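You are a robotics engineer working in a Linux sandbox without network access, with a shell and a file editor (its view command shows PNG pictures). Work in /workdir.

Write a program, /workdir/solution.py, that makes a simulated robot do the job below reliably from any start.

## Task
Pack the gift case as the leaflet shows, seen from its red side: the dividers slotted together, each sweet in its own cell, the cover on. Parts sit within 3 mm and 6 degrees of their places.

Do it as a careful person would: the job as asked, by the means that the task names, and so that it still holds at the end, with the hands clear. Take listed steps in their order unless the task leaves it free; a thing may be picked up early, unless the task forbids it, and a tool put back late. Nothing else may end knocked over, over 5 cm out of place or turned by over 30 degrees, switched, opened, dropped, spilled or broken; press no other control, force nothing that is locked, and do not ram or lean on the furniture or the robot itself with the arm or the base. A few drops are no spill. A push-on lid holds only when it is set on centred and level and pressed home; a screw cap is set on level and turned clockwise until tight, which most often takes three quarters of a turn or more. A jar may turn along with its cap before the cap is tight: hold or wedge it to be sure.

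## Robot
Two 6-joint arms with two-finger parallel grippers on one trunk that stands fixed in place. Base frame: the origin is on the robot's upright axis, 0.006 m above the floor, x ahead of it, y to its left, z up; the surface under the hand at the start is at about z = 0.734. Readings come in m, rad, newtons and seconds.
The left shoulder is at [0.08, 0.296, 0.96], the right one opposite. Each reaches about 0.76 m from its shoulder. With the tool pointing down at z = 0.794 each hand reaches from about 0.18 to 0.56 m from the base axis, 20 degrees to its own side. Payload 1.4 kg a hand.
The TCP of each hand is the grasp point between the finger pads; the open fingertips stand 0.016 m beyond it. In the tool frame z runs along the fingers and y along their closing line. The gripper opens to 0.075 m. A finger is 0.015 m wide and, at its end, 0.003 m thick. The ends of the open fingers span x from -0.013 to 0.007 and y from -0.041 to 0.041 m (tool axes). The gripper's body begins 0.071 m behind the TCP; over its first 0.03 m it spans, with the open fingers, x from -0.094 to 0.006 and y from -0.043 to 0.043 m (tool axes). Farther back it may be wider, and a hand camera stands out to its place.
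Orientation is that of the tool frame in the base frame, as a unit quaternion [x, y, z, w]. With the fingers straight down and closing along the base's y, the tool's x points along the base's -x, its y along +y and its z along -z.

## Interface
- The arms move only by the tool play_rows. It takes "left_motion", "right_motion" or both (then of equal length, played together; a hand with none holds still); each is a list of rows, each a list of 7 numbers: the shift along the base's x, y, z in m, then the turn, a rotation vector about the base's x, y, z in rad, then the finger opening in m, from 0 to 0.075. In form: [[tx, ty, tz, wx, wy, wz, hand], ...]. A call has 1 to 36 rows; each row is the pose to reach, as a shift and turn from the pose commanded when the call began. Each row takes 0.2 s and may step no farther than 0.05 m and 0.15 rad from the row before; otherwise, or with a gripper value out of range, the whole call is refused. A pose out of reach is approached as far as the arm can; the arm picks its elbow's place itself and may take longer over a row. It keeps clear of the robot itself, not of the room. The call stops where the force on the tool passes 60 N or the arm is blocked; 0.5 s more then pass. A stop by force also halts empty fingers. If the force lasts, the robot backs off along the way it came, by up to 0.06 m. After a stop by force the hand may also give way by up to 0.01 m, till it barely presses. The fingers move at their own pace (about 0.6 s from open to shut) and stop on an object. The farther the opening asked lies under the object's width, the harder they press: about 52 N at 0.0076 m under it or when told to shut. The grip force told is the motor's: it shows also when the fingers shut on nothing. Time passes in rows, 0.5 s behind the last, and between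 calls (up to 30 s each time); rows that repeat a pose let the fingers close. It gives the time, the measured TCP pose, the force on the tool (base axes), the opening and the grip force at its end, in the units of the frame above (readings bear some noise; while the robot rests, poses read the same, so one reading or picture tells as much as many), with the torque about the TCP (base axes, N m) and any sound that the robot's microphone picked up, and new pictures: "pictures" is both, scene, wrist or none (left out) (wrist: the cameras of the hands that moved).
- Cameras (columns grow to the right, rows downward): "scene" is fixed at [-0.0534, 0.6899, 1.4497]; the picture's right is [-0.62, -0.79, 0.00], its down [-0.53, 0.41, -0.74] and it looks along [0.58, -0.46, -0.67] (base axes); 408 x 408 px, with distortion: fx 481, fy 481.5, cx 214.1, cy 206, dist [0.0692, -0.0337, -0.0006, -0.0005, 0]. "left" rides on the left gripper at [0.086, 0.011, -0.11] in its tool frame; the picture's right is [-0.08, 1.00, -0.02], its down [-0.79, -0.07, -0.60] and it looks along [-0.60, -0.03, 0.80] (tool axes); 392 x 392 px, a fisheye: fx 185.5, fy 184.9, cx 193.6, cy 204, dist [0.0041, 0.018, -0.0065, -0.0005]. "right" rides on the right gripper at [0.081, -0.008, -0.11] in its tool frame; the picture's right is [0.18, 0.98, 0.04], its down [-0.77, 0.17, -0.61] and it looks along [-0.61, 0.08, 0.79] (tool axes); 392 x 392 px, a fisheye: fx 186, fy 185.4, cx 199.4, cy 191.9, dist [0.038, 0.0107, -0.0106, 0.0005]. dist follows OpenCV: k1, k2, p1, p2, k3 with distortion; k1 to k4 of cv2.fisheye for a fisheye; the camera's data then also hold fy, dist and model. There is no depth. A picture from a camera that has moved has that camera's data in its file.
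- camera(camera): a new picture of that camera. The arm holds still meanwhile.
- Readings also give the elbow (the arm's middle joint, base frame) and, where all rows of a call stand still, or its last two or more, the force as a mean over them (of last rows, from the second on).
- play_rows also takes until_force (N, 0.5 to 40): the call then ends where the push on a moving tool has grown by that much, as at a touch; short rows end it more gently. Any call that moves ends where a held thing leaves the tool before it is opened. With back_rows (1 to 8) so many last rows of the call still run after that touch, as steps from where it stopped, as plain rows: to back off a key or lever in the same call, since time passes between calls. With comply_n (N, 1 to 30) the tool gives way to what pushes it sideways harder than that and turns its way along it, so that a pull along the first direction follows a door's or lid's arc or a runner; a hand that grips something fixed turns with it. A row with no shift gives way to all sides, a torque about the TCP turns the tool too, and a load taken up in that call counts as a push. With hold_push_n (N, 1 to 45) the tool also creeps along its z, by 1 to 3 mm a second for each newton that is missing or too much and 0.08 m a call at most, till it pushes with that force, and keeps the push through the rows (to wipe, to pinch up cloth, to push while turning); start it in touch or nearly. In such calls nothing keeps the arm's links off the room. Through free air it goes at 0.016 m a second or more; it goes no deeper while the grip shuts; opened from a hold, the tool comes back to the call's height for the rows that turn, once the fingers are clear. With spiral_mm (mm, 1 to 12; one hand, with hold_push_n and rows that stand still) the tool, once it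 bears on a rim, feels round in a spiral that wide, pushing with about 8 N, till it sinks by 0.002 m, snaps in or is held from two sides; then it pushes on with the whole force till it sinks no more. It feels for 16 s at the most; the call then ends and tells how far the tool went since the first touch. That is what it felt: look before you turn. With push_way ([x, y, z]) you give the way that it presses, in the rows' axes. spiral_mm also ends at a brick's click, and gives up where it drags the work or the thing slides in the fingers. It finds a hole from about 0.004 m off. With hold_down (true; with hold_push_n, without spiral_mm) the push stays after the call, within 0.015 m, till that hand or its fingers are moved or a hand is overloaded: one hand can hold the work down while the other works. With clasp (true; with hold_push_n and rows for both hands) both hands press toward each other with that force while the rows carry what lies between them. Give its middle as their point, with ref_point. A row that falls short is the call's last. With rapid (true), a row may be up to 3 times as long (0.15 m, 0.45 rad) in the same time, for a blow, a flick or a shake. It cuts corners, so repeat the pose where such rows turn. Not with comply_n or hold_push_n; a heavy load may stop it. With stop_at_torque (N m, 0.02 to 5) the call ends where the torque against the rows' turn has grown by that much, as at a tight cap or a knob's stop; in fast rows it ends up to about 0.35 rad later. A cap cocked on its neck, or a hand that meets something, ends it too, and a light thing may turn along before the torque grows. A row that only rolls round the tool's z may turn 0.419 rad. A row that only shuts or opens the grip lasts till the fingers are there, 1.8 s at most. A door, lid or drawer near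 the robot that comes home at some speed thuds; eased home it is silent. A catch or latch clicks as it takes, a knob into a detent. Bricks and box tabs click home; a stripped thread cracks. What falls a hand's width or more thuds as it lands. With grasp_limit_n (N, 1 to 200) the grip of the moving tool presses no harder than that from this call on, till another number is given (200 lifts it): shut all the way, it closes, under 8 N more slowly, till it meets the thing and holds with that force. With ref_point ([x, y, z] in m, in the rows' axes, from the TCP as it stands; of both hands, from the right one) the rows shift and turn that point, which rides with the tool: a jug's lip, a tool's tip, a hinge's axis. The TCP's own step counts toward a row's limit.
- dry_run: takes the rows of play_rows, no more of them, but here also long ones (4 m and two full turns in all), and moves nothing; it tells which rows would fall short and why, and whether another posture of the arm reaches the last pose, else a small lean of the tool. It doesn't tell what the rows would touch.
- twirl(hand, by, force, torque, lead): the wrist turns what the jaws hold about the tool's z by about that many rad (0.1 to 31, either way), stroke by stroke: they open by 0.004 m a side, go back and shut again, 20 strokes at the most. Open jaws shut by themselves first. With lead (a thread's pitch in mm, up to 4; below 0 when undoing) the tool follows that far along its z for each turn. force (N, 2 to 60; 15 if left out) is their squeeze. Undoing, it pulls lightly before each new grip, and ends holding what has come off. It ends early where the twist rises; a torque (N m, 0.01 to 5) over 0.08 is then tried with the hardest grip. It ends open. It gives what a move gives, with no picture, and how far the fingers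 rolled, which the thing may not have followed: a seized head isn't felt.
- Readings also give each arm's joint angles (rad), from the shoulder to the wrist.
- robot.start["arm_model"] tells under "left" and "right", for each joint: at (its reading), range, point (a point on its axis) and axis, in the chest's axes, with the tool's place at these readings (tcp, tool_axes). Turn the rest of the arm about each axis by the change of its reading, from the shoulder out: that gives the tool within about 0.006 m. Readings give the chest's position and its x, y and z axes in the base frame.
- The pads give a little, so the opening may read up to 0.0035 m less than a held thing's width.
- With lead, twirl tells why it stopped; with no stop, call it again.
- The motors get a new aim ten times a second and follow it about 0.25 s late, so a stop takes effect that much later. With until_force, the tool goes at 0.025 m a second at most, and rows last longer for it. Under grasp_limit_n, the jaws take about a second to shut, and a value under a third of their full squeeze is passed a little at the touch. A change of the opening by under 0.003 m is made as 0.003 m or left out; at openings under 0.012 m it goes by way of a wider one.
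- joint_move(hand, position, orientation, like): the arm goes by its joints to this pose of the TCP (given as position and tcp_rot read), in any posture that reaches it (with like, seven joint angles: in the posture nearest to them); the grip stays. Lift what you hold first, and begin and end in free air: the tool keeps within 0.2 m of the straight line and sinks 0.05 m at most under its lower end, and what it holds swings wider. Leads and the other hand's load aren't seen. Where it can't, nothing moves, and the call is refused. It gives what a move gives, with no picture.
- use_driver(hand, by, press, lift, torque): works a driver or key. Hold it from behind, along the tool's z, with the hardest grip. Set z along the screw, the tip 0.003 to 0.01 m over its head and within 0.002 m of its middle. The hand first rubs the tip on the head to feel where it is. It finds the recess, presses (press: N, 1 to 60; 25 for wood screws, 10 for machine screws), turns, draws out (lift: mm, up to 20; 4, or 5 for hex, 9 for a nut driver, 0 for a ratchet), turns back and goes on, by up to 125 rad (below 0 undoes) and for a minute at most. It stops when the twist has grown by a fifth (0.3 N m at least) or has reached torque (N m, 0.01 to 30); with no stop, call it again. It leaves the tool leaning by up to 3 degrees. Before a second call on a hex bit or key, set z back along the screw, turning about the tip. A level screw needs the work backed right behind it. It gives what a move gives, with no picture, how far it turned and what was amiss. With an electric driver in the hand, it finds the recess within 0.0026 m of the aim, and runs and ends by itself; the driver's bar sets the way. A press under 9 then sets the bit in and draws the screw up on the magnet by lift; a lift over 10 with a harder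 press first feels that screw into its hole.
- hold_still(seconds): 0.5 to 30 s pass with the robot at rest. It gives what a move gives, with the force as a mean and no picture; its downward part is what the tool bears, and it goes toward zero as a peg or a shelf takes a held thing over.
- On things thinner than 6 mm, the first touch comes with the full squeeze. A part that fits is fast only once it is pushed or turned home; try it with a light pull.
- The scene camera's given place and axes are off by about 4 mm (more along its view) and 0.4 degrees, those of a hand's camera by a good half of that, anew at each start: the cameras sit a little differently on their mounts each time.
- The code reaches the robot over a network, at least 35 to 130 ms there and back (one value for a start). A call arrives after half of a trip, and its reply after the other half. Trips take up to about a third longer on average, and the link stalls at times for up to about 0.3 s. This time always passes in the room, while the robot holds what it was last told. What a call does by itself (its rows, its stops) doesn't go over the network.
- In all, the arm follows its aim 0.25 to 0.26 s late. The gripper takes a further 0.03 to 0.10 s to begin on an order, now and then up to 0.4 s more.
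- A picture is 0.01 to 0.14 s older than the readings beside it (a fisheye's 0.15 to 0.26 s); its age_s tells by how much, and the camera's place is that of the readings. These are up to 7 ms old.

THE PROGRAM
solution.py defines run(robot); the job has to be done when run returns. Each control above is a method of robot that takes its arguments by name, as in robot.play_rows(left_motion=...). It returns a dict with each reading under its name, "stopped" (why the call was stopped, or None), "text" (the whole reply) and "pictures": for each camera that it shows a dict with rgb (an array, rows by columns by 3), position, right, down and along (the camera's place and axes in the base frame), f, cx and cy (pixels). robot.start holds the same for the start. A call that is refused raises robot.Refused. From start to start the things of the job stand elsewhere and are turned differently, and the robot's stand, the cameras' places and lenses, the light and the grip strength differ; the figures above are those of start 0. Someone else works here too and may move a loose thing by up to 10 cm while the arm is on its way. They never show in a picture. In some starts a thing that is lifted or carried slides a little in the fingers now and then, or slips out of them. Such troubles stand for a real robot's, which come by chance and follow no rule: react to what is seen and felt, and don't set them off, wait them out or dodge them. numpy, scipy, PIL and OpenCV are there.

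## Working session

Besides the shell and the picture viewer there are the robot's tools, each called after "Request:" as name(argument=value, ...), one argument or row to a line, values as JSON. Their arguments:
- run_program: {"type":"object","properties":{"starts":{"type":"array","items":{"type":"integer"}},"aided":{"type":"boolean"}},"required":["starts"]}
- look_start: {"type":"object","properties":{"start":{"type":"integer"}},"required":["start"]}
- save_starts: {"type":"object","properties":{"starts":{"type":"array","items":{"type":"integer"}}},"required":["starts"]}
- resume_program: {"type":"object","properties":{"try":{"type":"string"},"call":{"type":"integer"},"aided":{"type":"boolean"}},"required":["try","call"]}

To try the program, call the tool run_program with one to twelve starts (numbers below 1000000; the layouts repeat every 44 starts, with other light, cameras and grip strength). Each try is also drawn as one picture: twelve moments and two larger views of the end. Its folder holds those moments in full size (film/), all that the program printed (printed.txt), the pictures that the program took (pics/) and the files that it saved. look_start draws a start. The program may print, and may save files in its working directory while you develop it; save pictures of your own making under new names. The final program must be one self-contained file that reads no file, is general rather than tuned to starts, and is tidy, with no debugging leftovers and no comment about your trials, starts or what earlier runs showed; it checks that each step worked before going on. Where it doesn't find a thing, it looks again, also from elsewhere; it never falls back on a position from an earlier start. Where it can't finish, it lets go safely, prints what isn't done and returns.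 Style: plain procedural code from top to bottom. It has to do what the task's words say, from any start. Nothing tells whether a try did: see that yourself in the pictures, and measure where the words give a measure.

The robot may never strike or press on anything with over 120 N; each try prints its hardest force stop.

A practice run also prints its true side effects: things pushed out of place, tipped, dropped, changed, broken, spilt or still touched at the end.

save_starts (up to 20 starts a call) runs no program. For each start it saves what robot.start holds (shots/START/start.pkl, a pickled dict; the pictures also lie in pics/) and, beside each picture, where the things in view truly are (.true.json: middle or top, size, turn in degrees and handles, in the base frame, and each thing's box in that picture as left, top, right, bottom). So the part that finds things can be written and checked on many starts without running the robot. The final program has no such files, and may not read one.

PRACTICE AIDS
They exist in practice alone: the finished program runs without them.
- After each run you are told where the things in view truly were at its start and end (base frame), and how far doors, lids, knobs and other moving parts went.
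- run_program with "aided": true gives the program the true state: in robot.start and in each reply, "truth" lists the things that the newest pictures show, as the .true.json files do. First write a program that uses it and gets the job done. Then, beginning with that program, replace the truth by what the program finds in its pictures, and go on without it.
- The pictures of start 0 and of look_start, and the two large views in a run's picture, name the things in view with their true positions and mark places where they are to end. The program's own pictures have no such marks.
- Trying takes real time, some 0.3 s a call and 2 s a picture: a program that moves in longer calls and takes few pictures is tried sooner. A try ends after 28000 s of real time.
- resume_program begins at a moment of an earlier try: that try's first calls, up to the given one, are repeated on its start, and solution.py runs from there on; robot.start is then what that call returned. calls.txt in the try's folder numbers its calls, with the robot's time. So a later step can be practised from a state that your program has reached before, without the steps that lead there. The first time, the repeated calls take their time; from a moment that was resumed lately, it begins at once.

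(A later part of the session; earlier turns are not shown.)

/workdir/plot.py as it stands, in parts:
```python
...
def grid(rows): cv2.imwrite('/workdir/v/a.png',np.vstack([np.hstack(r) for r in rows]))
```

Request:
run_program(
  starts=[220,221,222,223,224,225,226,227,228,229,230,231],
  aided=false,
)

```text
start 220: the program ran to its end; ended at 1162 s after 671 calls; force stops 0; side effects: none; picture: runs/059_start220/film.png
truly, at the start (base frame, m): green divider middle [0.441, -0.129, 0.749], turned -83.0 degrees; gold divider middle [0.499, -0.123, 0.749], turned -83.0 degrees; green divider middle [0.47, -0.126, 0.749], turned -83.0 degrees; gold divider middle [0.528, -0.119, 0.749], turned -83.0 degrees; beehive sweet middle [0.296, 0.398, 0.752], turned 42.0 degrees; punch cake middle [0.481, 0.285, 0.751], turned 52.0 degrees; jam biscuit middle [0.392, 0.391, 0.749], turned -2.0 degrees; rum ball middle [0.312, 0.263, 0.752], turned 33.0 degrees; marzipan dome middle [0.342, 0.325, 0.752], turned 34.0 degrees; punch cake middle [0.37, 0.274, 0.751], turned -133.0 degrees; jam biscuit middle [0.454, 0.346, 0.749], turned 59.0 degrees; rum ball middle [0.458, 0.414, 0.752], turned 134.0 degrees; beehive sweet middle [0.402, 0.335, 0.752], turned 142.0 degrees; clear cover middle [0.68, -0.239, 0.756], turned 86.0 degrees; sweets tray middle [0.389, 0.344, 0.738], turned -82.0 degrees; gift case middle [0.545, 0.089, 0.747], turned -84.0 degrees
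truly, at the end (base frame, m): green divider middle [0.573, 0.092, 0.748], turned -83.0 degrees; gold divider middle [0.543, 0.115, 0.748], turned 6.0 degrees; green divider middle [0.519, 0.085, 0.748], turned -83.0 degrees; gold divider middle [0.549, 0.061, 0.748], turned -173.0 degrees; beehive sweet middle [0.499, 0.029, 0.753], turned -47.0 degrees; punch cake middle [0.6, 0.095, 0.752], turned 13.0 degrees; jam biscuit middle [0.605, 0.041, 0.75], turned -47.0 degrees; rum ball middle [0.493, 0.082, 0.753], turned 33.0 degrees; marzipan dome middle [0.545, 0.089, 0.752], turned -11.0 degrees; punch cake middle [0.552, 0.035, 0.752], turned -163.0 degrees; jam biscuit middle [0.486, 0.137, 0.75], turned 14.0 degrees; rum ball middle [0.54, 0.142, 0.753], turned 82.0 degrees; beehive sweet middle [0.593, 0.149, 0.753], turned 97.0 degrees; clear cover middle [0.546, 0.088, 0.775], turned 97.0 degrees; sweets tray middle [0.389, 0.344, 0.738], turned -82.0 degrees

start 221: the program ran to its end; ended at 1166 s after 654 calls; force stops 0; side effects: none; picture: runs/059_start221/film.png
truly, at the start (base frame, m): green divider middle [0.344, -0.275, 0.748], turned -103.0 degrees; gold divider middle [0.399, -0.288, 0.748], turned -103.0 degrees; green divider middle [0.371, -0.281, 0.748], turned -103.0 degrees; gold divider middle [0.426, -0.294, 0.748], turned -103.0 degrees; beehive sweet middle [0.6, 0.237, 0.75], turned 87.0 degrees; punch cake middle [0.592, 0.167, 0.749], turned -17.0 degrees; jam biscuit middle [0.446, 0.27, 0.747], turned -145.0 degrees; rum ball middle [0.51, 0.272, 0.75], turned -87.0 degrees; marzipan dome middle [0.497, 0.109, 0.75], turned 71.0 degrees; punch cake middle [0.433, 0.184, 0.749], turned 101.0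 degrees; jam biscuit middle [0.438, 0.116, 0.747], turned -132.0 degrees; rum ball middle [0.599, 0.119, 0.75], turned -146.0 degrees; beehive sweet middle [0.522, 0.215, 0.75], turned -73.0 degrees; clear cover middle [0.597, -0.307, 0.755], turned -78.0 degrees; divider rack middle [0.385, -0.285, 0.738], turned -103.0 degrees; gift case middle [0.497, -0.051, 0.745], turned -86.0 degrees
truly, at the end (base frame, m): green divider middle [0.525, -0.051, 0.747], turned 94.0 degrees; gold divider middle [0.497, -0.026, 0.747], turned -177.0 degrees; green divider middle [0.472, -0.053, 0.747], turned -86.0 degrees; gold divider middle [0.501, -0.079, 0.747], turned -178.0 degrees; beehive sweet middle [0.451, -0.107, 0.751], turned 42.0 degrees; punch cake middle [0.502, -0.105, 0.75], turned -47.0 degrees; jam biscuit middle [0.444, -0.002, 0.748], turned 170.0 degrees; rum ball middle [0.496, 0.001, 0.751], turned -132.0 degrees; marzipan dome middle [0.5, -0.052, 0.75], turned 78.0 degrees; punch cake middle [0.552, -0.049, 0.75], turned 93.0 degrees; jam biscuit middle [0.556, -0.101, 0.748], turned -132.0 degrees; rum ball middle [0.447, -0.054, 0.751], turned -176.0 degrees; beehive sweet middle [0.547, 0.004, 0.751], turned -111.0 degrees; clear cover middle [0.498, -0.053, 0.773], turned -86.0 degrees; divider rack middle [0.389, -0.285, 0.738], turned -104.0 degrees

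start 222: the program ran to its end; ended at 1319 s after 760 calls; force stops 0; side effects: none; picture: runs/059_start222/film.png
truly, at the start (base frame, m): green divider middle [0.507, -0.271, 0.763], turned -82.0 degrees; gold divider middle [0.565, -0.263, 0.763], turned -82.0 degrees; green divider middle [0.536, -0.267, 0.763], turned -82.0 degrees; gold divider middle [0.594, -0.259, 0.763], turned -82.0 degrees; beehive sweet middle [0.478, 0.352, 0.766], turned 151.0 degrees; punch cake middle [0.606, 0.235, 0.765], turned -104.0 degrees; jam biscuit middle [0.545, 0.218, 0.763], turned -140.0 degrees; rum ball middle [0.444, 0.274, 0.766], turned 42.0 degrees; marzipan dome middle [0.402, 0.301, 0.765], turned 70.0 degrees; punch cake middle [0.533, 0.353, 0.765], turned -147.0 degrees; jam biscuit middle [0.46, 0.19, 0.763], turned -79.0 degrees; rum ball middle [0.552, 0.309, 0.766], turned 77.0 degrees; beehive sweet middle [0.511, 0.253, 0.766], turned -147.0 degrees; clear cover middle [0.727, -0.235, 0.771], turned -90.0 degrees; sweets tray middle [0.505, 0.279, 0.751], turned -65.0 degrees; divider rack middle [0.55, -0.265, 0.753], turned -82.0 degrees
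truly, at the end (base frame, m): green divider middle [0.611, 0.019, 0.762], turned 94.0 degrees; gold divider middle [0.582, 0.044, 0.762], turned 6.0 degrees; green divider middle [0.556, 0.014, 0.762], turned 94.0 degrees; gold divider middle [0.586, -0.011, 0.762], turned 6.0 degrees; beehive sweet middle [0.533, -0.043, 0.767], turned 113.0 degrees; punch cake middle [0.638, 0.021, 0.766], turned -128.0 degrees; jam biscuit middle [0.525, 0.066, 0.764], turned -170.0 degrees; rum ball middle [0.58, 0.07, 0.767], turned 12.0 degrees; marzipan dome middle [0.583, 0.017, 0.766], turned 33.0 degrees; punch cake middle [0.589, -0.039, 0.766], turned -177.0 degrees; jam biscuit middle [0.643, -0.034, 0.764], turned -125.0 degrees; rum ball middle [0.53, 0.012, 0.767], turned 32.0 degrees; beehive sweet middle [0.634, 0.075, 0.767], turned -161.0 degrees; clear cover middle [0.584, 0.016, 0.789], turned -86.0 degrees; sweets tray middle [0.505, 0.279, 0.751], turned -65.0 degrees; divider rack middle [0.553, -0.265, 0.753], turned -82.0 degrees

start 223: the program ran to its end; ended at 1143 s after 645 calls; force stops 0; side effects: none; picture: runs/059_start223/film.png
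truly, at the start (base frame, m): green divider middle [0.315, -0.249, 0.752], turned -82.0 degrees; gold divider middle [0.373, -0.241, 0.751], turned -82.0 degrees; green divider middle [0.344, -0.245, 0.752], turned -82.0 degrees; gold divider middle [0.401, -0.237, 0.751], turned -82.0 degrees; beehive sweet middle [0.418, 0.184, 0.755], turned -136.0 degrees; punch cake middle [0.482, 0.314, 0.753], turned -31.0 degrees; jam biscuit middle [0.462, 0.15, 0.751], turned -119.0 degrees; rum ball middle [0.423, 0.244, 0.754], turned -83.0 degrees; marzipan dome middle [0.429, 0.338, 0.754], turned 172.0 degrees; punch cake middle [0.326, 0.217, 0.753], turned 101.0 degrees; jam biscuit middle [0.528, 0.305, 0.751], turned 27.0 degrees; rum ball middle [0.51, 0.212, 0.754], turned 169.0 degrees; beehive sweet middle [0.373, 0.304, 0.755], turned -172.0 degrees; clear cover middle [0.622, -0.302, 0.759], turned -61.0 degrees; divider rack middle [0.358, -0.243, 0.742], turned -82.0 degrees; gift case middle [0.516, -0.025, 0.749], turned -91.0 degrees
truly, at the end (base frame, m): green divider middle [0.543, -0.026, 0.751], turned 89.0 degrees; gold divider middle [0.516, 0.002, 0.75], turned 178.0 degrees; green divider middle [0.489, -0.024, 0.751], turned -91.0 degrees; gold divider middle [0.515, -0.052, 0.75], turned 178.0 degrees; beehive sweet middle [0.461, -0.078, 0.755], turned -166.0 degrees; punch cake middle [0.516, -0.08, 0.754], turned -69.0 degrees; jam biscuit middle [0.568, -0.081, 0.752], turned -134.0 degrees; rum ball middle [0.517, 0.03, 0.755], turned -121.0 degrees; marzipan dome middle [0.517, -0.025, 0.754], turned 119.0 degrees; punch cake middle [0.57, -0.025, 0.754], turned 72.0 degrees; jam biscuit middle [0.464, 0.03, 0.752], turned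 -19.0 degrees; rum ball middle [0.463, -0.024, 0.755], turned 131.0 degrees; beehive sweet middle [0.571, 0.027, 0.755], turned 150.0 degrees; clear cover middle [0.516, -0.025, 0.777], turned -1.0 degrees; divider rack middle [0.358, -0.243, 0.742], turned -82.0 degrees; sweets tray middle [0.439, 0.254, 0.74], turned -117.0 degrees

start 224: the program ran to its end; ended at 1247 s after 719 calls; force stops 0; side effects: none; picture: runs/059_start224/film.png
truly, at the start (base frame, m): green divider middle [0.34, -0.269, 0.765], turned -83.0 degrees; gold divider middle [0.402, -0.261, 0.764], turned -83.0 degrees; green divider middle [0.371, -0.265, 0.765], turned -83.0 degrees; gold divider middle [0.432, -0.258, 0.764], turned -83.0 degrees; beehive sweet middle [0.476, 0.172, 0.767], turned 98.0 degrees; punch cake middle [0.548, 0.342, 0.766], turned -10.0 degrees; jam biscuit middle [0.426, 0.336, 0.764], turned -104.0 degrees; rum ball middle [0.507, 0.214, 0.767], turned 137.0 degrees; marzipan dome middle [0.591, 0.195, 0.766], turned 47.0 degrees; punch cake middle [0.435, 0.256, 0.766], turned -141.0 degrees; jam biscuit middle [0.482, 0.327, 0.764], turned 66.0 degrees; rum ball middle [0.566, 0.249, 0.767], turned 82.0 degrees; beehive sweet middle [0.5, 0.265, 0.767], turned -115.0 degrees; clear cover middle [0.579, -0.281, 0.772], turned -86.0 degrees; divider rack middle [0.386, -0.263, 0.754], turned -83.0 degrees; gift case middle [0.509, -0.02, 0.762], turned -91.0 degrees
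truly, at the end (base frame, m): green divider middle [0.539, -0.021, 0.763], turned 89.0 degrees; gold divider middle [0.51, 0.008, 0.763], turned 179.0 degrees; green divider middle [0.481, -0.02, 0.763], turned -91.0 degrees; gold divider middle [0.509, -0.049, 0.763], turned 178.0 degrees; beehive sweet middle [0.568, 0.037, 0.769], turned 91.0 degrees; punch cake middle [0.567, -0.022, 0.767], turned -41.0 degrees; jam biscuit middle [0.567, -0.08, 0.765], turned -156.0 degrees; rum ball middle [0.51, 0.037, 0.768], turned 100.0 degrees; marzipan dome middle [0.51, -0.021, 0.768], turned 17.0 degrees; punch cake middle [0.509, -0.079, 0.767], turned -172.0 degrees; jam biscuit middle [0.454, 0.039, 0.765], turned 58.0 degrees; rum ball middle [0.452, -0.02, 0.768], turned 44.0 degrees; beehive sweet middle [0.451, -0.077, 0.769], turned -142.0 degrees; clear cover middle [0.51, -0.019, 0.792], turned -91.0 degrees; divider rack middle [0.386, -0.263, 0.754], turned -83.0 degrees; sweets tray middle [0.51, 0.261, 0.752], turned -82.0 degrees

start 225: the program ran to its end; ended at 1371 s after 800 calls; force stops 0; side effects: none; picture: runs/059_start225/film.png
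truly, at the start (base frame, m): green divider middle [0.351, -0.169, 0.754], turned -113.0 degrees; gold divider middle [0.41, -0.194, 0.754], turned -113.0 degrees; green divider middle [0.381, -0.182, 0.754], turned -113.0 degrees; gold divider middle [0.44, -0.207, 0.754], turned -113.0 degrees; beehive sweet middle [0.411, 0.386, 0.757], turned 44.0 degrees; punch cake middle [0.486, 0.425, 0.755], turned 127.0 degrees; jam biscuit middle [0.605, 0.299, 0.753], turned -156.0 degrees; rum ball middle [0.6, 0.366, 0.756], turned 120.0 degrees; marzipan dome middle [0.538, 0.275, 0.756], turned -136.0 degrees; punch cake middle [0.44, 0.338, 0.755], turned 105.0 degrees; jam biscuit middle [0.488, 0.265, 0.753], turned 69.0 degrees; rum ball middle [0.576, 0.422, 0.756], turned -93.0 degrees; beehive sweet middle [0.543, 0.35, 0.757], turned 80.0 degrees; clear cover middle [0.634, -0.242, 0.762], turned -88.0 degrees; sweets tray middle [0.524, 0.349, 0.741], turned -69.0 degrees; divider rack middle [0.396, -0.188, 0.744], turned -113.0 degrees
truly, at the end (base frame, m): green divider middle [0.566, 0.074, 0.753], turned -86.0 degrees; gold divider middle [0.539, 0.042, 0.753], turned -177.0 degrees; green divider middle [0.506, 0.071, 0.753], turned -86.0 degrees; gold divider middle [0.534, 0.102, 0.753], turned -177.0 degrees; beehive sweet middle [0.48, 0.009, 0.759], turned -8.0 degrees; punch cake middle [0.597, 0.077, 0.757], turned 111.0 degrees; jam biscuit middle [0.472, 0.13, 0.755], turned 175.0 degrees; rum ball middle [0.477, 0.069, 0.758], turned 75.0 degrees; marzipan dome middle [0.536, 0.073, 0.758], turned -174.0 degrees; punch cake middle [0.541, 0.012, 0.757], turned 53.0 degrees; jam biscuit middle [0.6, 0.017, 0.755], turned 32.0 degrees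; rum ball middle [0.532, 0.133, 0.758], turned -101.0 degrees; beehive sweet middle [0.592, 0.138, 0.759], turned 58.0 degrees; clear cover middle [0.536, 0.073, 0.783], turned -86.0 degrees; sweets tray middle [0.524, 0.349, 0.741], turned -69.0 degrees; divider rack middle [0.396, -0.189, 0.744], turned -114.0 degrees

start 226: the program ran to its end; ended at 1285 s after 706 calls; force stops 0; side effects: none; picture: runs/059_start226/film.png
truly, at the start (base frame, m): green divider middle [0.263, -0.219, 0.762], turned -81.0 degrees; gold divider middle [0.324, -0.209, 0.762], turned -81.0 degrees; green divider middle [0.294, -0.214, 0.762], turned -81.0 degrees; gold divider middle [0.355, -0.204, 0.762], turned -81.0 degrees; beehive sweet middle [0.504, 0.379, 0.765], turned 99.0 degrees; punch cake middle [0.584, 0.202, 0.763], turned -60.0 degrees; jam biscuit middle [0.42, 0.376, 0.761], turned -63.0 degrees; rum ball middle [0.561, 0.303, 0.764], turned -138.0 degrees; marzipan dome middle [0.586, 0.344, 0.764], turned 135.0 degrees; punch cake middle [0.489, 0.242, 0.763], turned 23.0 degrees; jam biscuit middle [0.411, 0.228, 0.761], turned -80.0 degrees; rum ball middle [0.41, 0.287, 0.764], turned -53.0 degrees; beehive sweet middle [0.497, 0.318, 0.765], turned 149.0 degrees; clear cover middle [0.505, -0.289, 0.769], turned -78.0 degrees; divider rack middle [0.309, -0.212, 0.751], turned -81.0 degrees; gift case middle [0.494, -0.006, 0.759], turned -96.0 degrees
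truly, at the end (base frame, m): green divider middle [0.524, -0.009, 0.761], turned -96.0 degrees; gold divider middle [0.499, 0.022, 0.761], turned 174.0 degrees; green divider middle [0.467, -0.003, 0.761], turned -96.0 degrees; gold divider middle [0.493, -0.035, 0.761], turned 174.0 degrees; beehive sweet middle [0.433, -0.057, 0.766], turned 39.0 degrees; punch cake middle [0.49, -0.064, 0.764], turned -98.0 degrees; jam biscuit middle [0.445, 0.057, 0.762], turned -85.0 degrees; rum ball middle [0.503, 0.051, 0.765], turned -145.0 degrees; marzipan dome middle [0.496, -0.006, 0.765], turned 75.0 degrees; punch cake middle [0.554, -0.012, 0.764], turned 23.0 degrees; jam biscuit middle [0.547, -0.07, 0.762], turned -141.0 degrees; rum ball middle [0.439, 0.0, 0.765], turned -60.0 degrees; beehive sweet middle [0.559, 0.045, 0.766], turned 103.0 degrees; clear cover middle [0.496, -0.005, 0.789], turned -6.0 degrees; divider rack middle [0.309, -0.212, 0.751], turned -81.0 degrees; sweets tray middle [0.502, 0.297, 0.749], turned -93.0 degrees

start 227: the program ran to its end; ended at 1449 s after 840 calls; force stops 0; side effects: none; picture: runs/059_start227/film.png
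truly, at the start (base frame, m): green divider middle [0.435, -0.165, 0.751], turned -73.0 degrees; gold divider middle [0.496, -0.147, 0.751], turned -73.0 degrees; green divider middle [0.466, -0.156, 0.751], turned -73.0 degrees; gold divider middle [0.527, -0.138, 0.751], turned -73.0 degrees; beehive sweet middle [0.589, 0.484, 0.754], turned 118.0 degrees; punch cake middle [0.565, 0.294, 0.753], turned 136.0 degrees; jam biscuit middle [0.485, 0.36, 0.75], turned -79.0 degrees; rum ball middle [0.608, 0.339, 0.754], turned -33.0 degrees; marzipan dome middle [0.52, 0.496, 0.753], turned -108.0 degrees; punch cake middle [0.47, 0.452, 0.753], turned 14.0 degrees; jam biscuit middle [0.44, 0.408, 0.75], turned 146.0 degrees; rum ball middle [0.637, 0.391, 0.754], turned -64.0 degrees; beehive sweet middle [0.542, 0.386, 0.754], turned 44.0 degrees; clear cover middle [0.75, -0.217, 0.759], turned -78.0 degrees; divider rack middle [0.481, -0.152, 0.741], turned -73.0 degrees; gift case middle [0.583, 0.099, 0.749], turned -87.0 degrees
truly, at the end (base frame, m): green divider middle [0.613, 0.102, 0.75], turned -87.0 degrees; gold divider middle [0.581, 0.13, 0.75], turned 3.0 degrees; green divider middle [0.553, 0.099, 0.75], turned -87.0 degrees; gold divider middle [0.584, 0.07, 0.75], turned 3.0 degrees; beehive sweet middle [0.525, 0.038, 0.756], turned 69.0 degrees; punch cake middle [0.643, 0.102, 0.754], turned 137.0 degrees; jam biscuit middle [0.645, 0.042, 0.752], turned -86.0 degrees; rum ball middle [0.579, 0.16, 0.755], turned -34.0 degrees; marzipan dome middle [0.581, 0.1, 0.754], turned -162.0 degrees; punch cake middle [0.586, 0.04, 0.754], turned -10.0 degrees; jam biscuit middle [0.521, 0.158, 0.752], turned 131.0 degrees; rum ball middle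 [0.524, 0.098, 0.755], turned -72.0 degrees; beehive sweet middle [0.64, 0.162, 0.755], turned 36.0 degrees; clear cover middle [0.583, 0.101, 0.78], turned -87.0 degrees; sweets tray middle [0.542, 0.402, 0.738], turned -129.0 degrees

start 228: the program ran to its end; ended at 1410 s after 774 calls; force stops 0; side effects: none; picture: runs/059_start228/film.png
truly, at the start (base frame, m): green divider middle [0.413, -0.274, 0.764], turned -95.0 degrees; gold divider middle [0.469, -0.279, 0.764], turned -95.0 degrees; green divider middle [0.441, -0.277, 0.764], turned -95.0 degrees; gold divider middle [0.497, -0.282, 0.764], turned -95.0 degrees; beehive sweet middle [0.451, 0.17, 0.767], turned -10.0 degrees; punch cake middle [0.461, 0.328, 0.766], turned 49.0 degrees; jam biscuit middle [0.404, 0.307, 0.764], turned -126.0 degrees; rum ball middle [0.549, 0.325, 0.767], turned 131.0 degrees; marzipan dome middle [0.515, 0.166, 0.766], turned 30.0 degrees; punch cake middle [0.544, 0.256, 0.766], turned -114.0 degrees; jam biscuit middle [0.378, 0.158, 0.764], turned -110.0 degrees; rum ball middle [0.457, 0.244, 0.767], turned 70.0 degrees; beehive sweet middle [0.408, 0.234, 0.767], turned -52.0 degrees; clear cover middle [0.626, -0.275, 0.771], turned -97.0 degrees; sweets tray middle [0.471, 0.245, 0.753], turned -94.0 degrees; divider rack middle [0.455, -0.278, 0.755], turned -95.0 degrees
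truly, at the end (base frame, m): green divider middle [0.531, -0.044, 0.763], turned 88.0 degrees; gold divider middle [0.506, -0.017, 0.763], turned 178.0 degrees; green divider middle [0.479, -0.043, 0.763], turned -92.0 degrees; gold divider middle [0.504, -0.07, 0.763], turned 178.0 degrees; beehive sweet middle [0.451, -0.095, 0.768], turned -39.0 degrees; punch cake middle [0.503, -0.095, 0.766], turned -2.0 degrees; jam biscuit middle [0.455, 0.01, 0.764], turned -178.0 degrees; rum ball middle [0.453, -0.042, 0.767], turned 79.0 degrees; marzipan dome middle [0.504, -0.043, 0.767], turned -7.0 degrees; punch cake middle [0.559, -0.046, 0.766], turned -152.0 degrees; jam biscuit middle [0.556, -0.098, 0.764], turned -124.0 degrees; rum ball middle [0.506, 0.009, 0.767], turned 26.0 degrees; beehive sweet middle [0.56, 0.007, 0.768], turned -90.0 degrees; clear cover middle [0.505, -0.044, 0.789], turned -92.0 degrees; divider rack middle [0.456, -0.278, 0.755], turned -95.0 degrees; sweets tray middle [0.471, 0.245, 0.753], turned -94.0 degrees

start 229: the program ran to its end; ended at 1298 s after 699 calls; force stops 0; side effects: none; picture: runs/059_start229/film.png
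truly, at the start (base frame, m): green divider middle [0.373, -0.323, 0.757], turned -111.0 degrees; gold divider middle [0.432, -0.345, 0.757], turned -111.0 degrees; green divider middle [0.402, -0.334, 0.757], turned -111.0 degrees; gold divider middle [0.461, -0.356, 0.757], turned -111.0 degrees; beehive sweet middle [0.504, 0.214, 0.76], turned 63.0 degrees; punch cake middle [0.496, 0.101, 0.758], turned 113.0 degrees; jam biscuit middle [0.453, 0.244, 0.756], turned -49.0 degrees; rum ball middle [0.536, 0.143, 0.76], turned -63.0 degrees; marzipan dome middle [0.44, 0.089, 0.759], turned 70.0 degrees; punch cake middle [0.459, 0.164, 0.758], turned 36.0 degrees; jam biscuit middle [0.376, 0.141, 0.756], turned -45.0 degrees; rum ball middle [0.42, 0.197, 0.76], turned -111.0 degrees; beehive sweet middle [0.566, 0.201, 0.76], turned -168.0 degrees; clear cover middle [0.616, -0.388, 0.765], turned -100.0 degrees; divider rack middle [0.417, -0.34, 0.747], turned -111.0 degrees; gift case middle [0.538, -0.111, 0.755], turned -93.0 degrees
truly, at the end (base frame, m): green divider middle [0.568, -0.113, 0.756], turned 87.0 degrees; gold divider middle [0.539, -0.082, 0.756], turned 177.0 degrees; green divider middle [0.509, -0.11, 0.756], turned -93.0 degrees; gold divider middle [0.536, -0.14, 0.756], turned 177.0 degrees; beehive sweet middle [0.601, -0.057, 0.761], turned 12.0 degrees; punch cake middle [0.598, -0.115, 0.76], turned 69.0 degrees; jam biscuit middle [0.483, -0.051, 0.758], turned -80.0 degrees; rum ball middle [0.48, -0.108, 0.761], turned -85.0 degrees; marzipan dome middle [0.539, -0.112, 0.76], turned 62.0 degrees; punch cake middle [0.536, -0.17, 0.76], turned -17.0 degrees; jam biscuit middle [0.594, -0.174, 0.758], turned -106.0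 degrees; rum ball middle [0.542, -0.053, 0.761], turned -168.0 degrees; beehive sweet middle [0.478, -0.167, 0.761], turned 154.0 degrees; clear cover middle [0.537, -0.113, 0.785], turned -93.0 degrees; divider rack middle [0.416, -0.339, 0.747], turned -111.0 degrees; sweets tray middle [0.472, 0.164, 0.744], turned -114.0 degrees

start 230: the program ran to its end; ended at 1404 s after 844 calls; force stops 0; side effects: none; picture: runs/059_start230/film.png
truly, at the start (base frame, m): green divider middle [0.392, -0.185, 0.746], turned -94.0 degrees; gold divider middle [0.449, -0.189, 0.746], turned -94.0 degrees; green divider middle [0.421, -0.187, 0.746], turned -94.0 degrees; gold divider middle [0.477, -0.19, 0.746], turned -94.0 degrees; beehive sweet middle [0.515, 0.35, 0.749], turned -164.0 degrees; punch cake middle [0.598, 0.367, 0.748], turned 73.0 degrees; jam biscuit middle [0.463, 0.199, 0.746], turned -65.0 degrees; rum ball middle [0.602, 0.232, 0.749], turned 27.0 degrees; marzipan dome middle [0.545, 0.209, 0.748], turned -157.0 degrees; punch cake middle [0.45, 0.261, 0.748], turned -74.0 degrees; jam biscuit middle [0.599, 0.303, 0.746], turned -97.0 degrees; rum ball middle [0.549, 0.264, 0.749], turned -154.0 degrees; beehive sweet middle [0.456, 0.359, 0.749], turned -75.0 degrees; clear cover middle [0.589, -0.274, 0.753], turned -93.0 degrees; divider rack middle [0.435, -0.188, 0.737], turned -94.0 degrees; sweets tray middle [0.536, 0.284, 0.735], turned -89.0 degrees
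truly, at the end (base frame, m): green divider middle [0.529, 0.014, 0.745], turned -96.0 degrees; gold divider middle [0.505, 0.043, 0.745], turned 174.0 degrees; green divider middle [0.476, 0.019, 0.745], turned -96.0 degrees; gold divider middle [0.499, -0.01, 0.745], turned 174.0 degrees; beehive sweet middle [0.561, 0.063, 0.75], turned 142.0 degrees; punch cake middle [0.554, 0.01, 0.749], turned 12.0 degrees; jam biscuit middle [0.456, 0.074, 0.747], turned -102.0 degrees; rum ball middle [0.451, 0.022, 0.75], turned -17.0 degrees; marzipan dome middle [0.503, 0.016, 0.749], turned 158.0 degrees; punch cake middle [0.497, -0.036, 0.749], turned -126.0 degrees; jam biscuit middle [0.549, -0.043, 0.747], turned -144.0 degrees; rum ball middle [0.507, 0.069, 0.75], turned 152.0 degrees; beehive sweet middle [0.445, -0.03, 0.75], turned -142.0 degrees; clear cover middle [0.502, 0.017, 0.771], turned -96.0 degrees; divider rack middle [0.437, -0.188, 0.737], turned -93.0 degrees; sweets tray middle [0.536, 0.284, 0.735], turned -89.0 degrees

start 231: the program ran to its end; ended at 1100 s after 687 calls; force stops 0; side effects: none; picture: runs/059_start231/film.png
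truly, at the start (base frame, m): green divider middle [0.348, -0.162, 0.761], turned -61.0 degrees; gold divider middle [0.404, -0.131, 0.761], turned -61.0 degrees; green divider middle [0.376, -0.146, 0.761], turned -61.0 degrees; gold divider middle [0.432, -0.116, 0.761], turned -61.0 degrees; beehive sweet middle [0.481, 0.429, 0.764], turned -87.0 degrees; punch cake middle [0.451, 0.302, 0.762], turned 68.0 degrees; jam biscuit middle [0.343, 0.456, 0.76], turned 140.0 degrees; rum ball middle [0.377, 0.306, 0.763], turned 77.0 degrees; marzipan dome middle [0.48, 0.351, 0.763], turned -17.0 degrees; punch cake middle [0.349, 0.377, 0.762], turned -28.0 degrees; jam biscuit middle [0.415, 0.346, 0.76], turned 92.0 degrees; rum ball middle [0.399, 0.426, 0.763], turned -82.0 degrees; beehive sweet middle [0.316, 0.321, 0.764], turned -108.0 degrees; clear cover middle [0.616, -0.171, 0.769], turned -94.0 degrees; divider rack middle [0.39, -0.139, 0.75], turned -61.0 degrees; sweets tray middle [0.398, 0.368, 0.748], turned -98.0 degrees
truly, at the end (base frame, m): green divider middle [0.496, 0.134, 0.76], turned -85.0 degrees; gold divider middle [0.465, 0.161, 0.759], turned 5.0 degrees; green divider middle [0.437, 0.129, 0.76], turned -85.0 degrees; gold divider middle [0.469, 0.102, 0.759], turned 5.0 degrees; beehive sweet middle [0.523, 0.196, 0.765], turned -101.0 degrees; punch cake middle [0.472, 0.073, 0.763], turned 68.0 degrees; jam biscuit middle [0.403, 0.186, 0.761], turned 110.0 degrees; rum ball middle [0.462, 0.19, 0.764], turned 77.0 degrees; marzipan dome middle [0.466, 0.131, 0.764], turned -25.0 degrees; punch cake middle [0.526, 0.137, 0.763], turned -36.0 degrees; jam biscuit middle [0.532, 0.077, 0.761], turned 40.0 degrees; rum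 ball middle [0.408, 0.127, 0.764], turned -104.0 degrees; beehive sweet middle [0.412, 0.068, 0.765], turned -107.0 degrees; clear cover middle [0.467, 0.132, 0.789], turned -85.0 degrees; sweets tray middle [0.398, 0.368, 0.748], turned -98.0 degrees; divider rack middle [0.39, -0.139, 0.75], turned -61.0 degrees
```

```bash
cd /workdir && cat > judge.py <<'E'
import sys,numpy as np
# per line: start, then x y (mm) of 4 dividers, 9 sweets (beehive punch jam rum marzipan punch jam rum beehive), cover
K='BPJRMPJRB'; want=['JRB','RMP','BPJ']
for l in open(sys.argv[1]):
    if not l.strip(): continue
    v=l.split(); s=v[0]; p=np.array(v[1:],float).reshape(-1,2)@[1,1j]; d,sw,c=p[:4],p[4:13],p[13]
    mid=d.mean()
    m0=sw.mean(); ang=np.angle(((sw-m0)**4*-1)[np.argsort(-abs(sw-m0))[:4]].sum())/4
    q=(sw-mid)*np.exp(-1j*ang); g=np.round(q.real/56)+1j*np.round(q.imag/56)
    pitch=((q-q.mean())*g.conj()).real.sum()/(abs(g)**2).sum()
    e=abs(q-g*pitch); grid=[['?']*3 for _ in range(3)]
    for k,z in zip(K,g): grid[int(z.real)+1][1-int(z.imag)]=k
    qd=(d-mid)*np.exp(-1j*ang); gd=np.round(qd.real/28)+1j*np.round(qd.imag/28)
    print(s,'order',[''.join(r) for r in grid]==want,'pitch %.1f yaw %.1f sweets max %.1f'%(pitch,np.degrees(ang),e.max()),'div max %.1f'%abs(qd-gd*pitch/2).max(),'cover %.1f'%abs(c-mid))
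E
cat > r059.txt <<'E'
220 573 92 543 115 519 85 549 61 499 29 600 95 605 41 493 82 545 89 552 35 486 137 540 142 593 149 546 88
221 525 -51 497 -26 472 -53 501 -79 451 -107 502 -105 444 -2 496 1 500 -52 552 -49 556 -101 447 -54 547 4 498 -53
222 611 19 582 44 556 14 586 -11 533 -43 638 21 525 66 580 70 583 17 589 -39 643 -34 530 12 634 75 584 16
223 543 -26 516 2 489 -24 515 -52 461 -78 516 -80 568 -81 517 30 517 -25 570 -25 464 30 463 -24 571 27 516 -25
224 539 -21 510 8 481 -20 509 -49 568 37 567 -22 567 -80 510 37 510 -21 509 -79 454 39 452 -20 451 -77 510 -19
225 566 74 539 42 506 71 534 102 480 9 597 77 472 130 477 69 536 73 541 12 600 17 532 133 592 138 536 73
226 524 -9 499 22 467 -3 493 -35 433 -57 490 -64 445 57 503 51 496 -6 554 -12 547 -70 439 0 559 45 496 -5
227 613 102 581 130 553 99 584 70 525 38 643 102 645 42 579 160 581 100 586 40 521 158 524 98 640 162 583 101
228 531 -44 506 -17 479 -43 504 -70 451 -95 503 -95 455 10 453 -42 504 -43 559 -46 556 -98 506 9 560 7 505 -44
229 568 -113 539 -82 509 -110 536 -140 601 -57 598 -115 483 -51 480 -108 539 -112 536 -170 594 -174 542 -53 478 -167 537 -113
230 529 14 505 43 476 19 499 -10 561 63 554 10 456 74 451 22 503 16 497 -36 549 -43 507 69 445 -30 502 17
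231 496 134 465 161 437 129 469 102 523 196 472 73 403 186 462 190 466 131 526 137 532 77 408 127 412 68 467 132
E
python3 judge.py r059.txt; tail -n 5 runs/059_*/printed.txt
```

```text
220 order True pitch 53.9 yaw 6.5 sweets max 1.3 div max 0.7 cover 0.2
221 order True pitch 52.5 yaw 3.8 sweets max 1.9 div max 1.1 cover 1.1
222 order True pitch 54.7 yaw 4.6 sweets max 1.3 div max 0.6 cover 0.6
223 order True pitch 53.9 yaw -1.6 sweets max 2.1 div max 0.5 cover 0.2
224 order True pitch 57.8 yaw -1.1 sweets max 1.1 div max 0.5 cover 1.5
225 order True pitch 60.4 yaw 3.8 sweets max 1.6 div max 0.8 cover 0.8
226 order True pitch 57.6 yaw -6.1 sweets max 1.1 div max 0.5 cover 1.3
227 order True pitch 59.9 yaw 2.0 sweets max 1.8 div max 0.8 cover 0.8
228 order True pitch 52.5 yaw -1.9 sweets max 1.7 div max 0.5 cover 0.5
229 order True pitch 58.6 yaw -3.1 sweets max 1.8 div max 0.8 cover 2.0
230 order True pitch 52.6 yaw -6.4 sweets max 1.4 div max 0.8 cover 0.6
231 order True pitch 59.5 yaw 4.4 sweets max 1.6 div max 0.6 cover 0.6
==> runs/059_start220/printed.txt <==

==> runs/059_start221/printed.txt <==

==> runs/059_start222/printed.txt <==

==> runs/059_start223/printed.txt <==

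==> runs/059_start224/printed.txt <==

==> runs/059_start225/printed.txt <==

==> runs/059_start226/printed.txt <==

==> runs/059_start227/printed.txt <==

==> runs/059_start228/printed.txt <==

==> runs/059_start229/printed.txt <==

==> runs/059_start230/printed.txt <==

==> runs/059_start231/printed.txt <==
```

View /workdir/runs/059_start227/film.png

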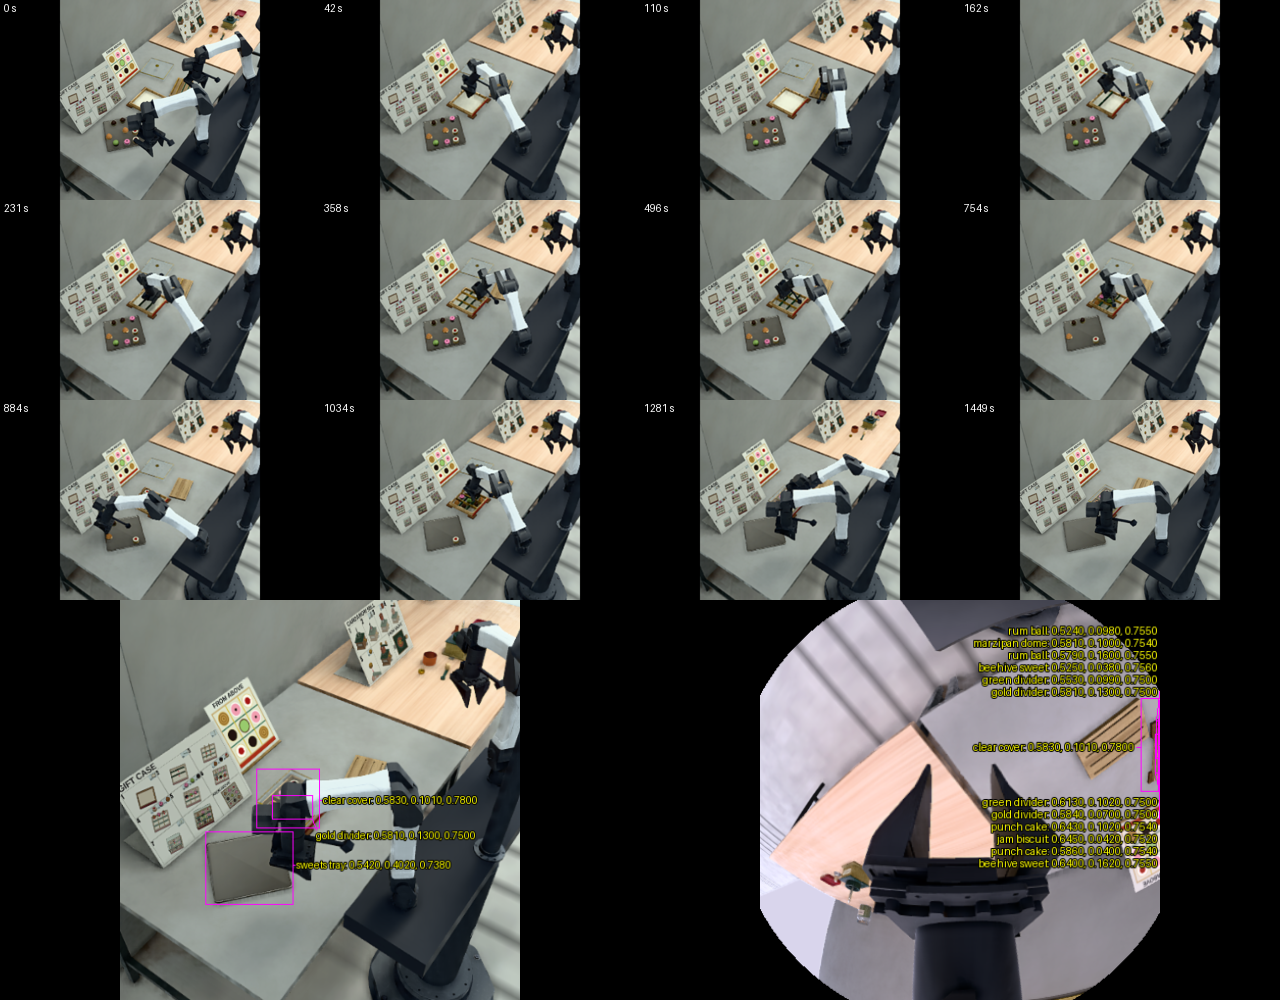

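```bash
cd /workdir && cat > ends.py <<'E'
import sys,glob,cv2,numpy as np
ims=[]
for d in sorted(glob.glob('runs/'+sys.argv[1]+'_*')):
    f=sorted(glob.glob(d+'/pics/*.png'),key=lambda f:int(f.split('/')[-1].split('_')[0]))[-2]
    im=cv2.resize(cv2.imread(f)[10:250,76:316],(400,400),interpolation=cv2.INTER_CUBIC); cv2.putText(im,d.split('start')[1],(5,25),0,0.8,(0,0,255),2); ims.append(im)
while len(ims)%4: ims.append(0*ims[0])
cv2.imwrite('v/a.png',np.vstack([np.hstack(ims[i:i+4]) for i in range(0,len(ims),4)]))
E
python3 ends.py 059; grep -il "thud\|crack\|left the tool" runs/059_*/calls.txt; head -5 runs/059_start227/calls.txt | cut -c1-300
```

```text
1 2.6 s play_rows
2 7.8 s play_rows
3 11.1 s play_rows
4 11.2 s camera
5 13.7 s play_rows
```

View /workdir/v/a.png

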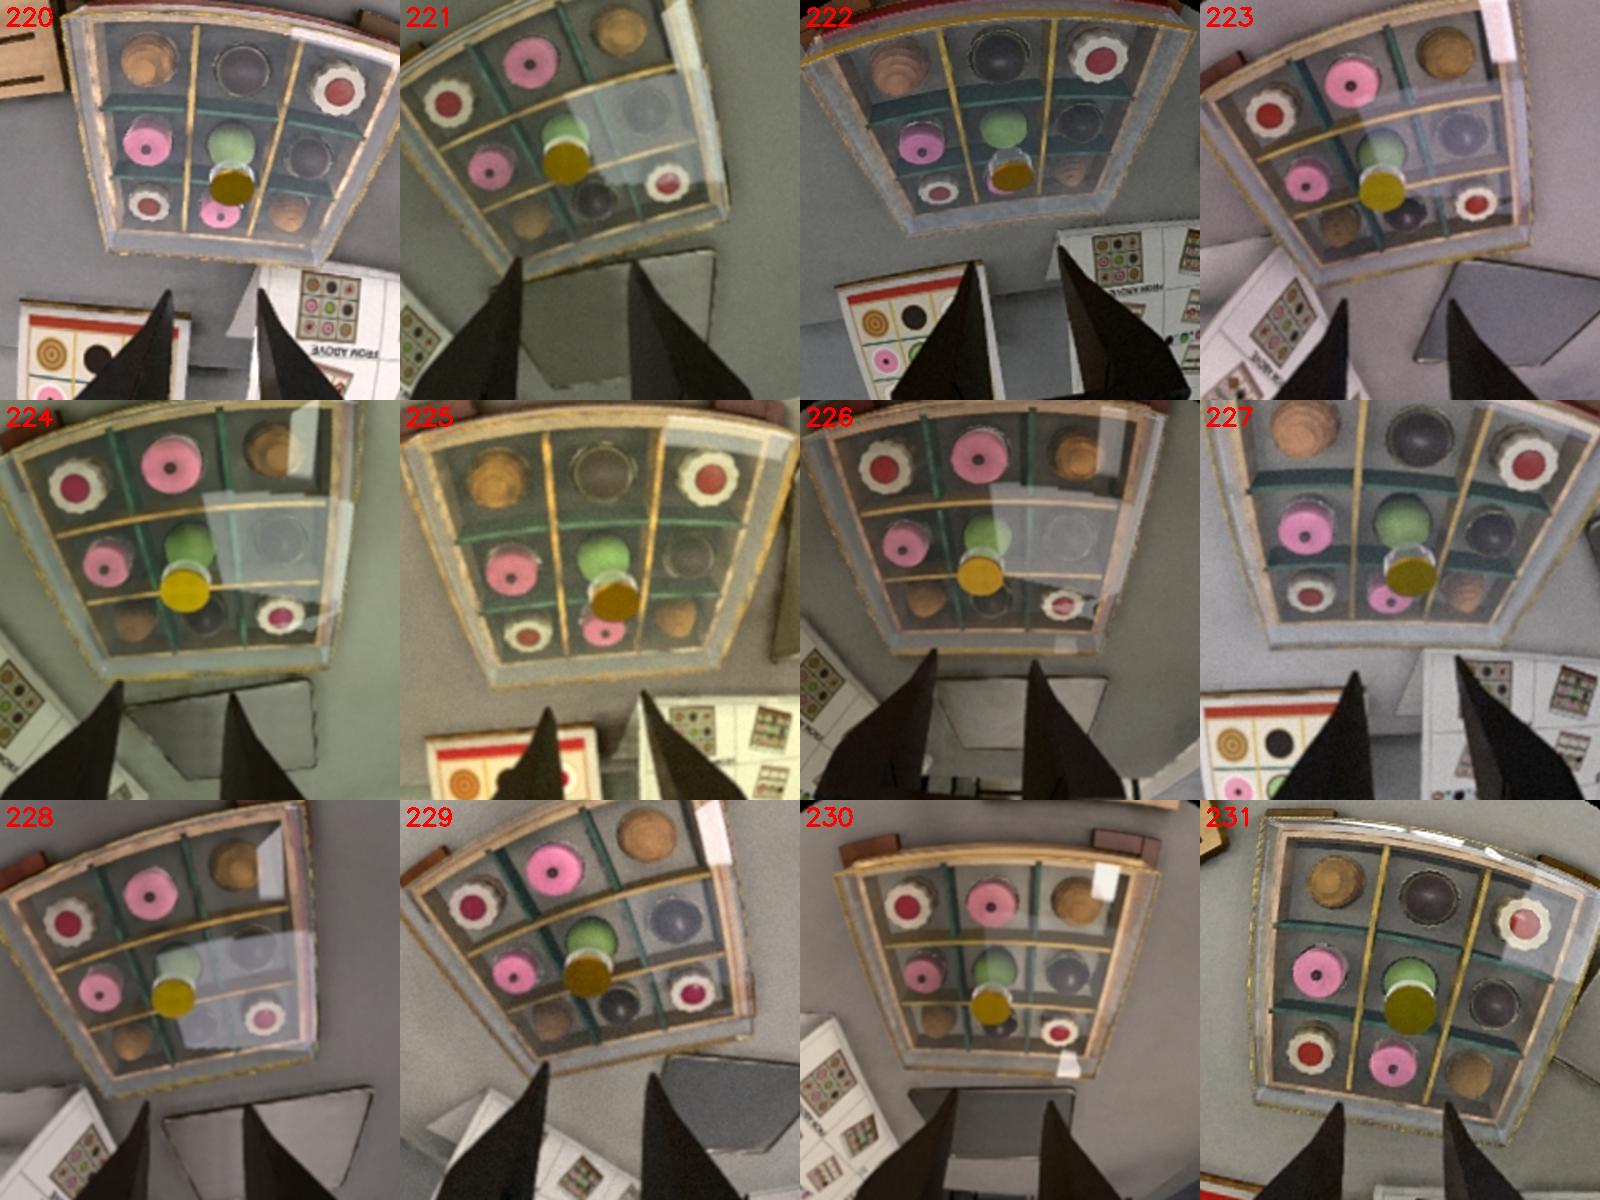

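```bash
cd /workdir && cp solution.py bak/solution_059.py && md5sum solution.py
```

```text
688fce8492cebb33b4e2bd4e0e7cf8f0  solution.py
```

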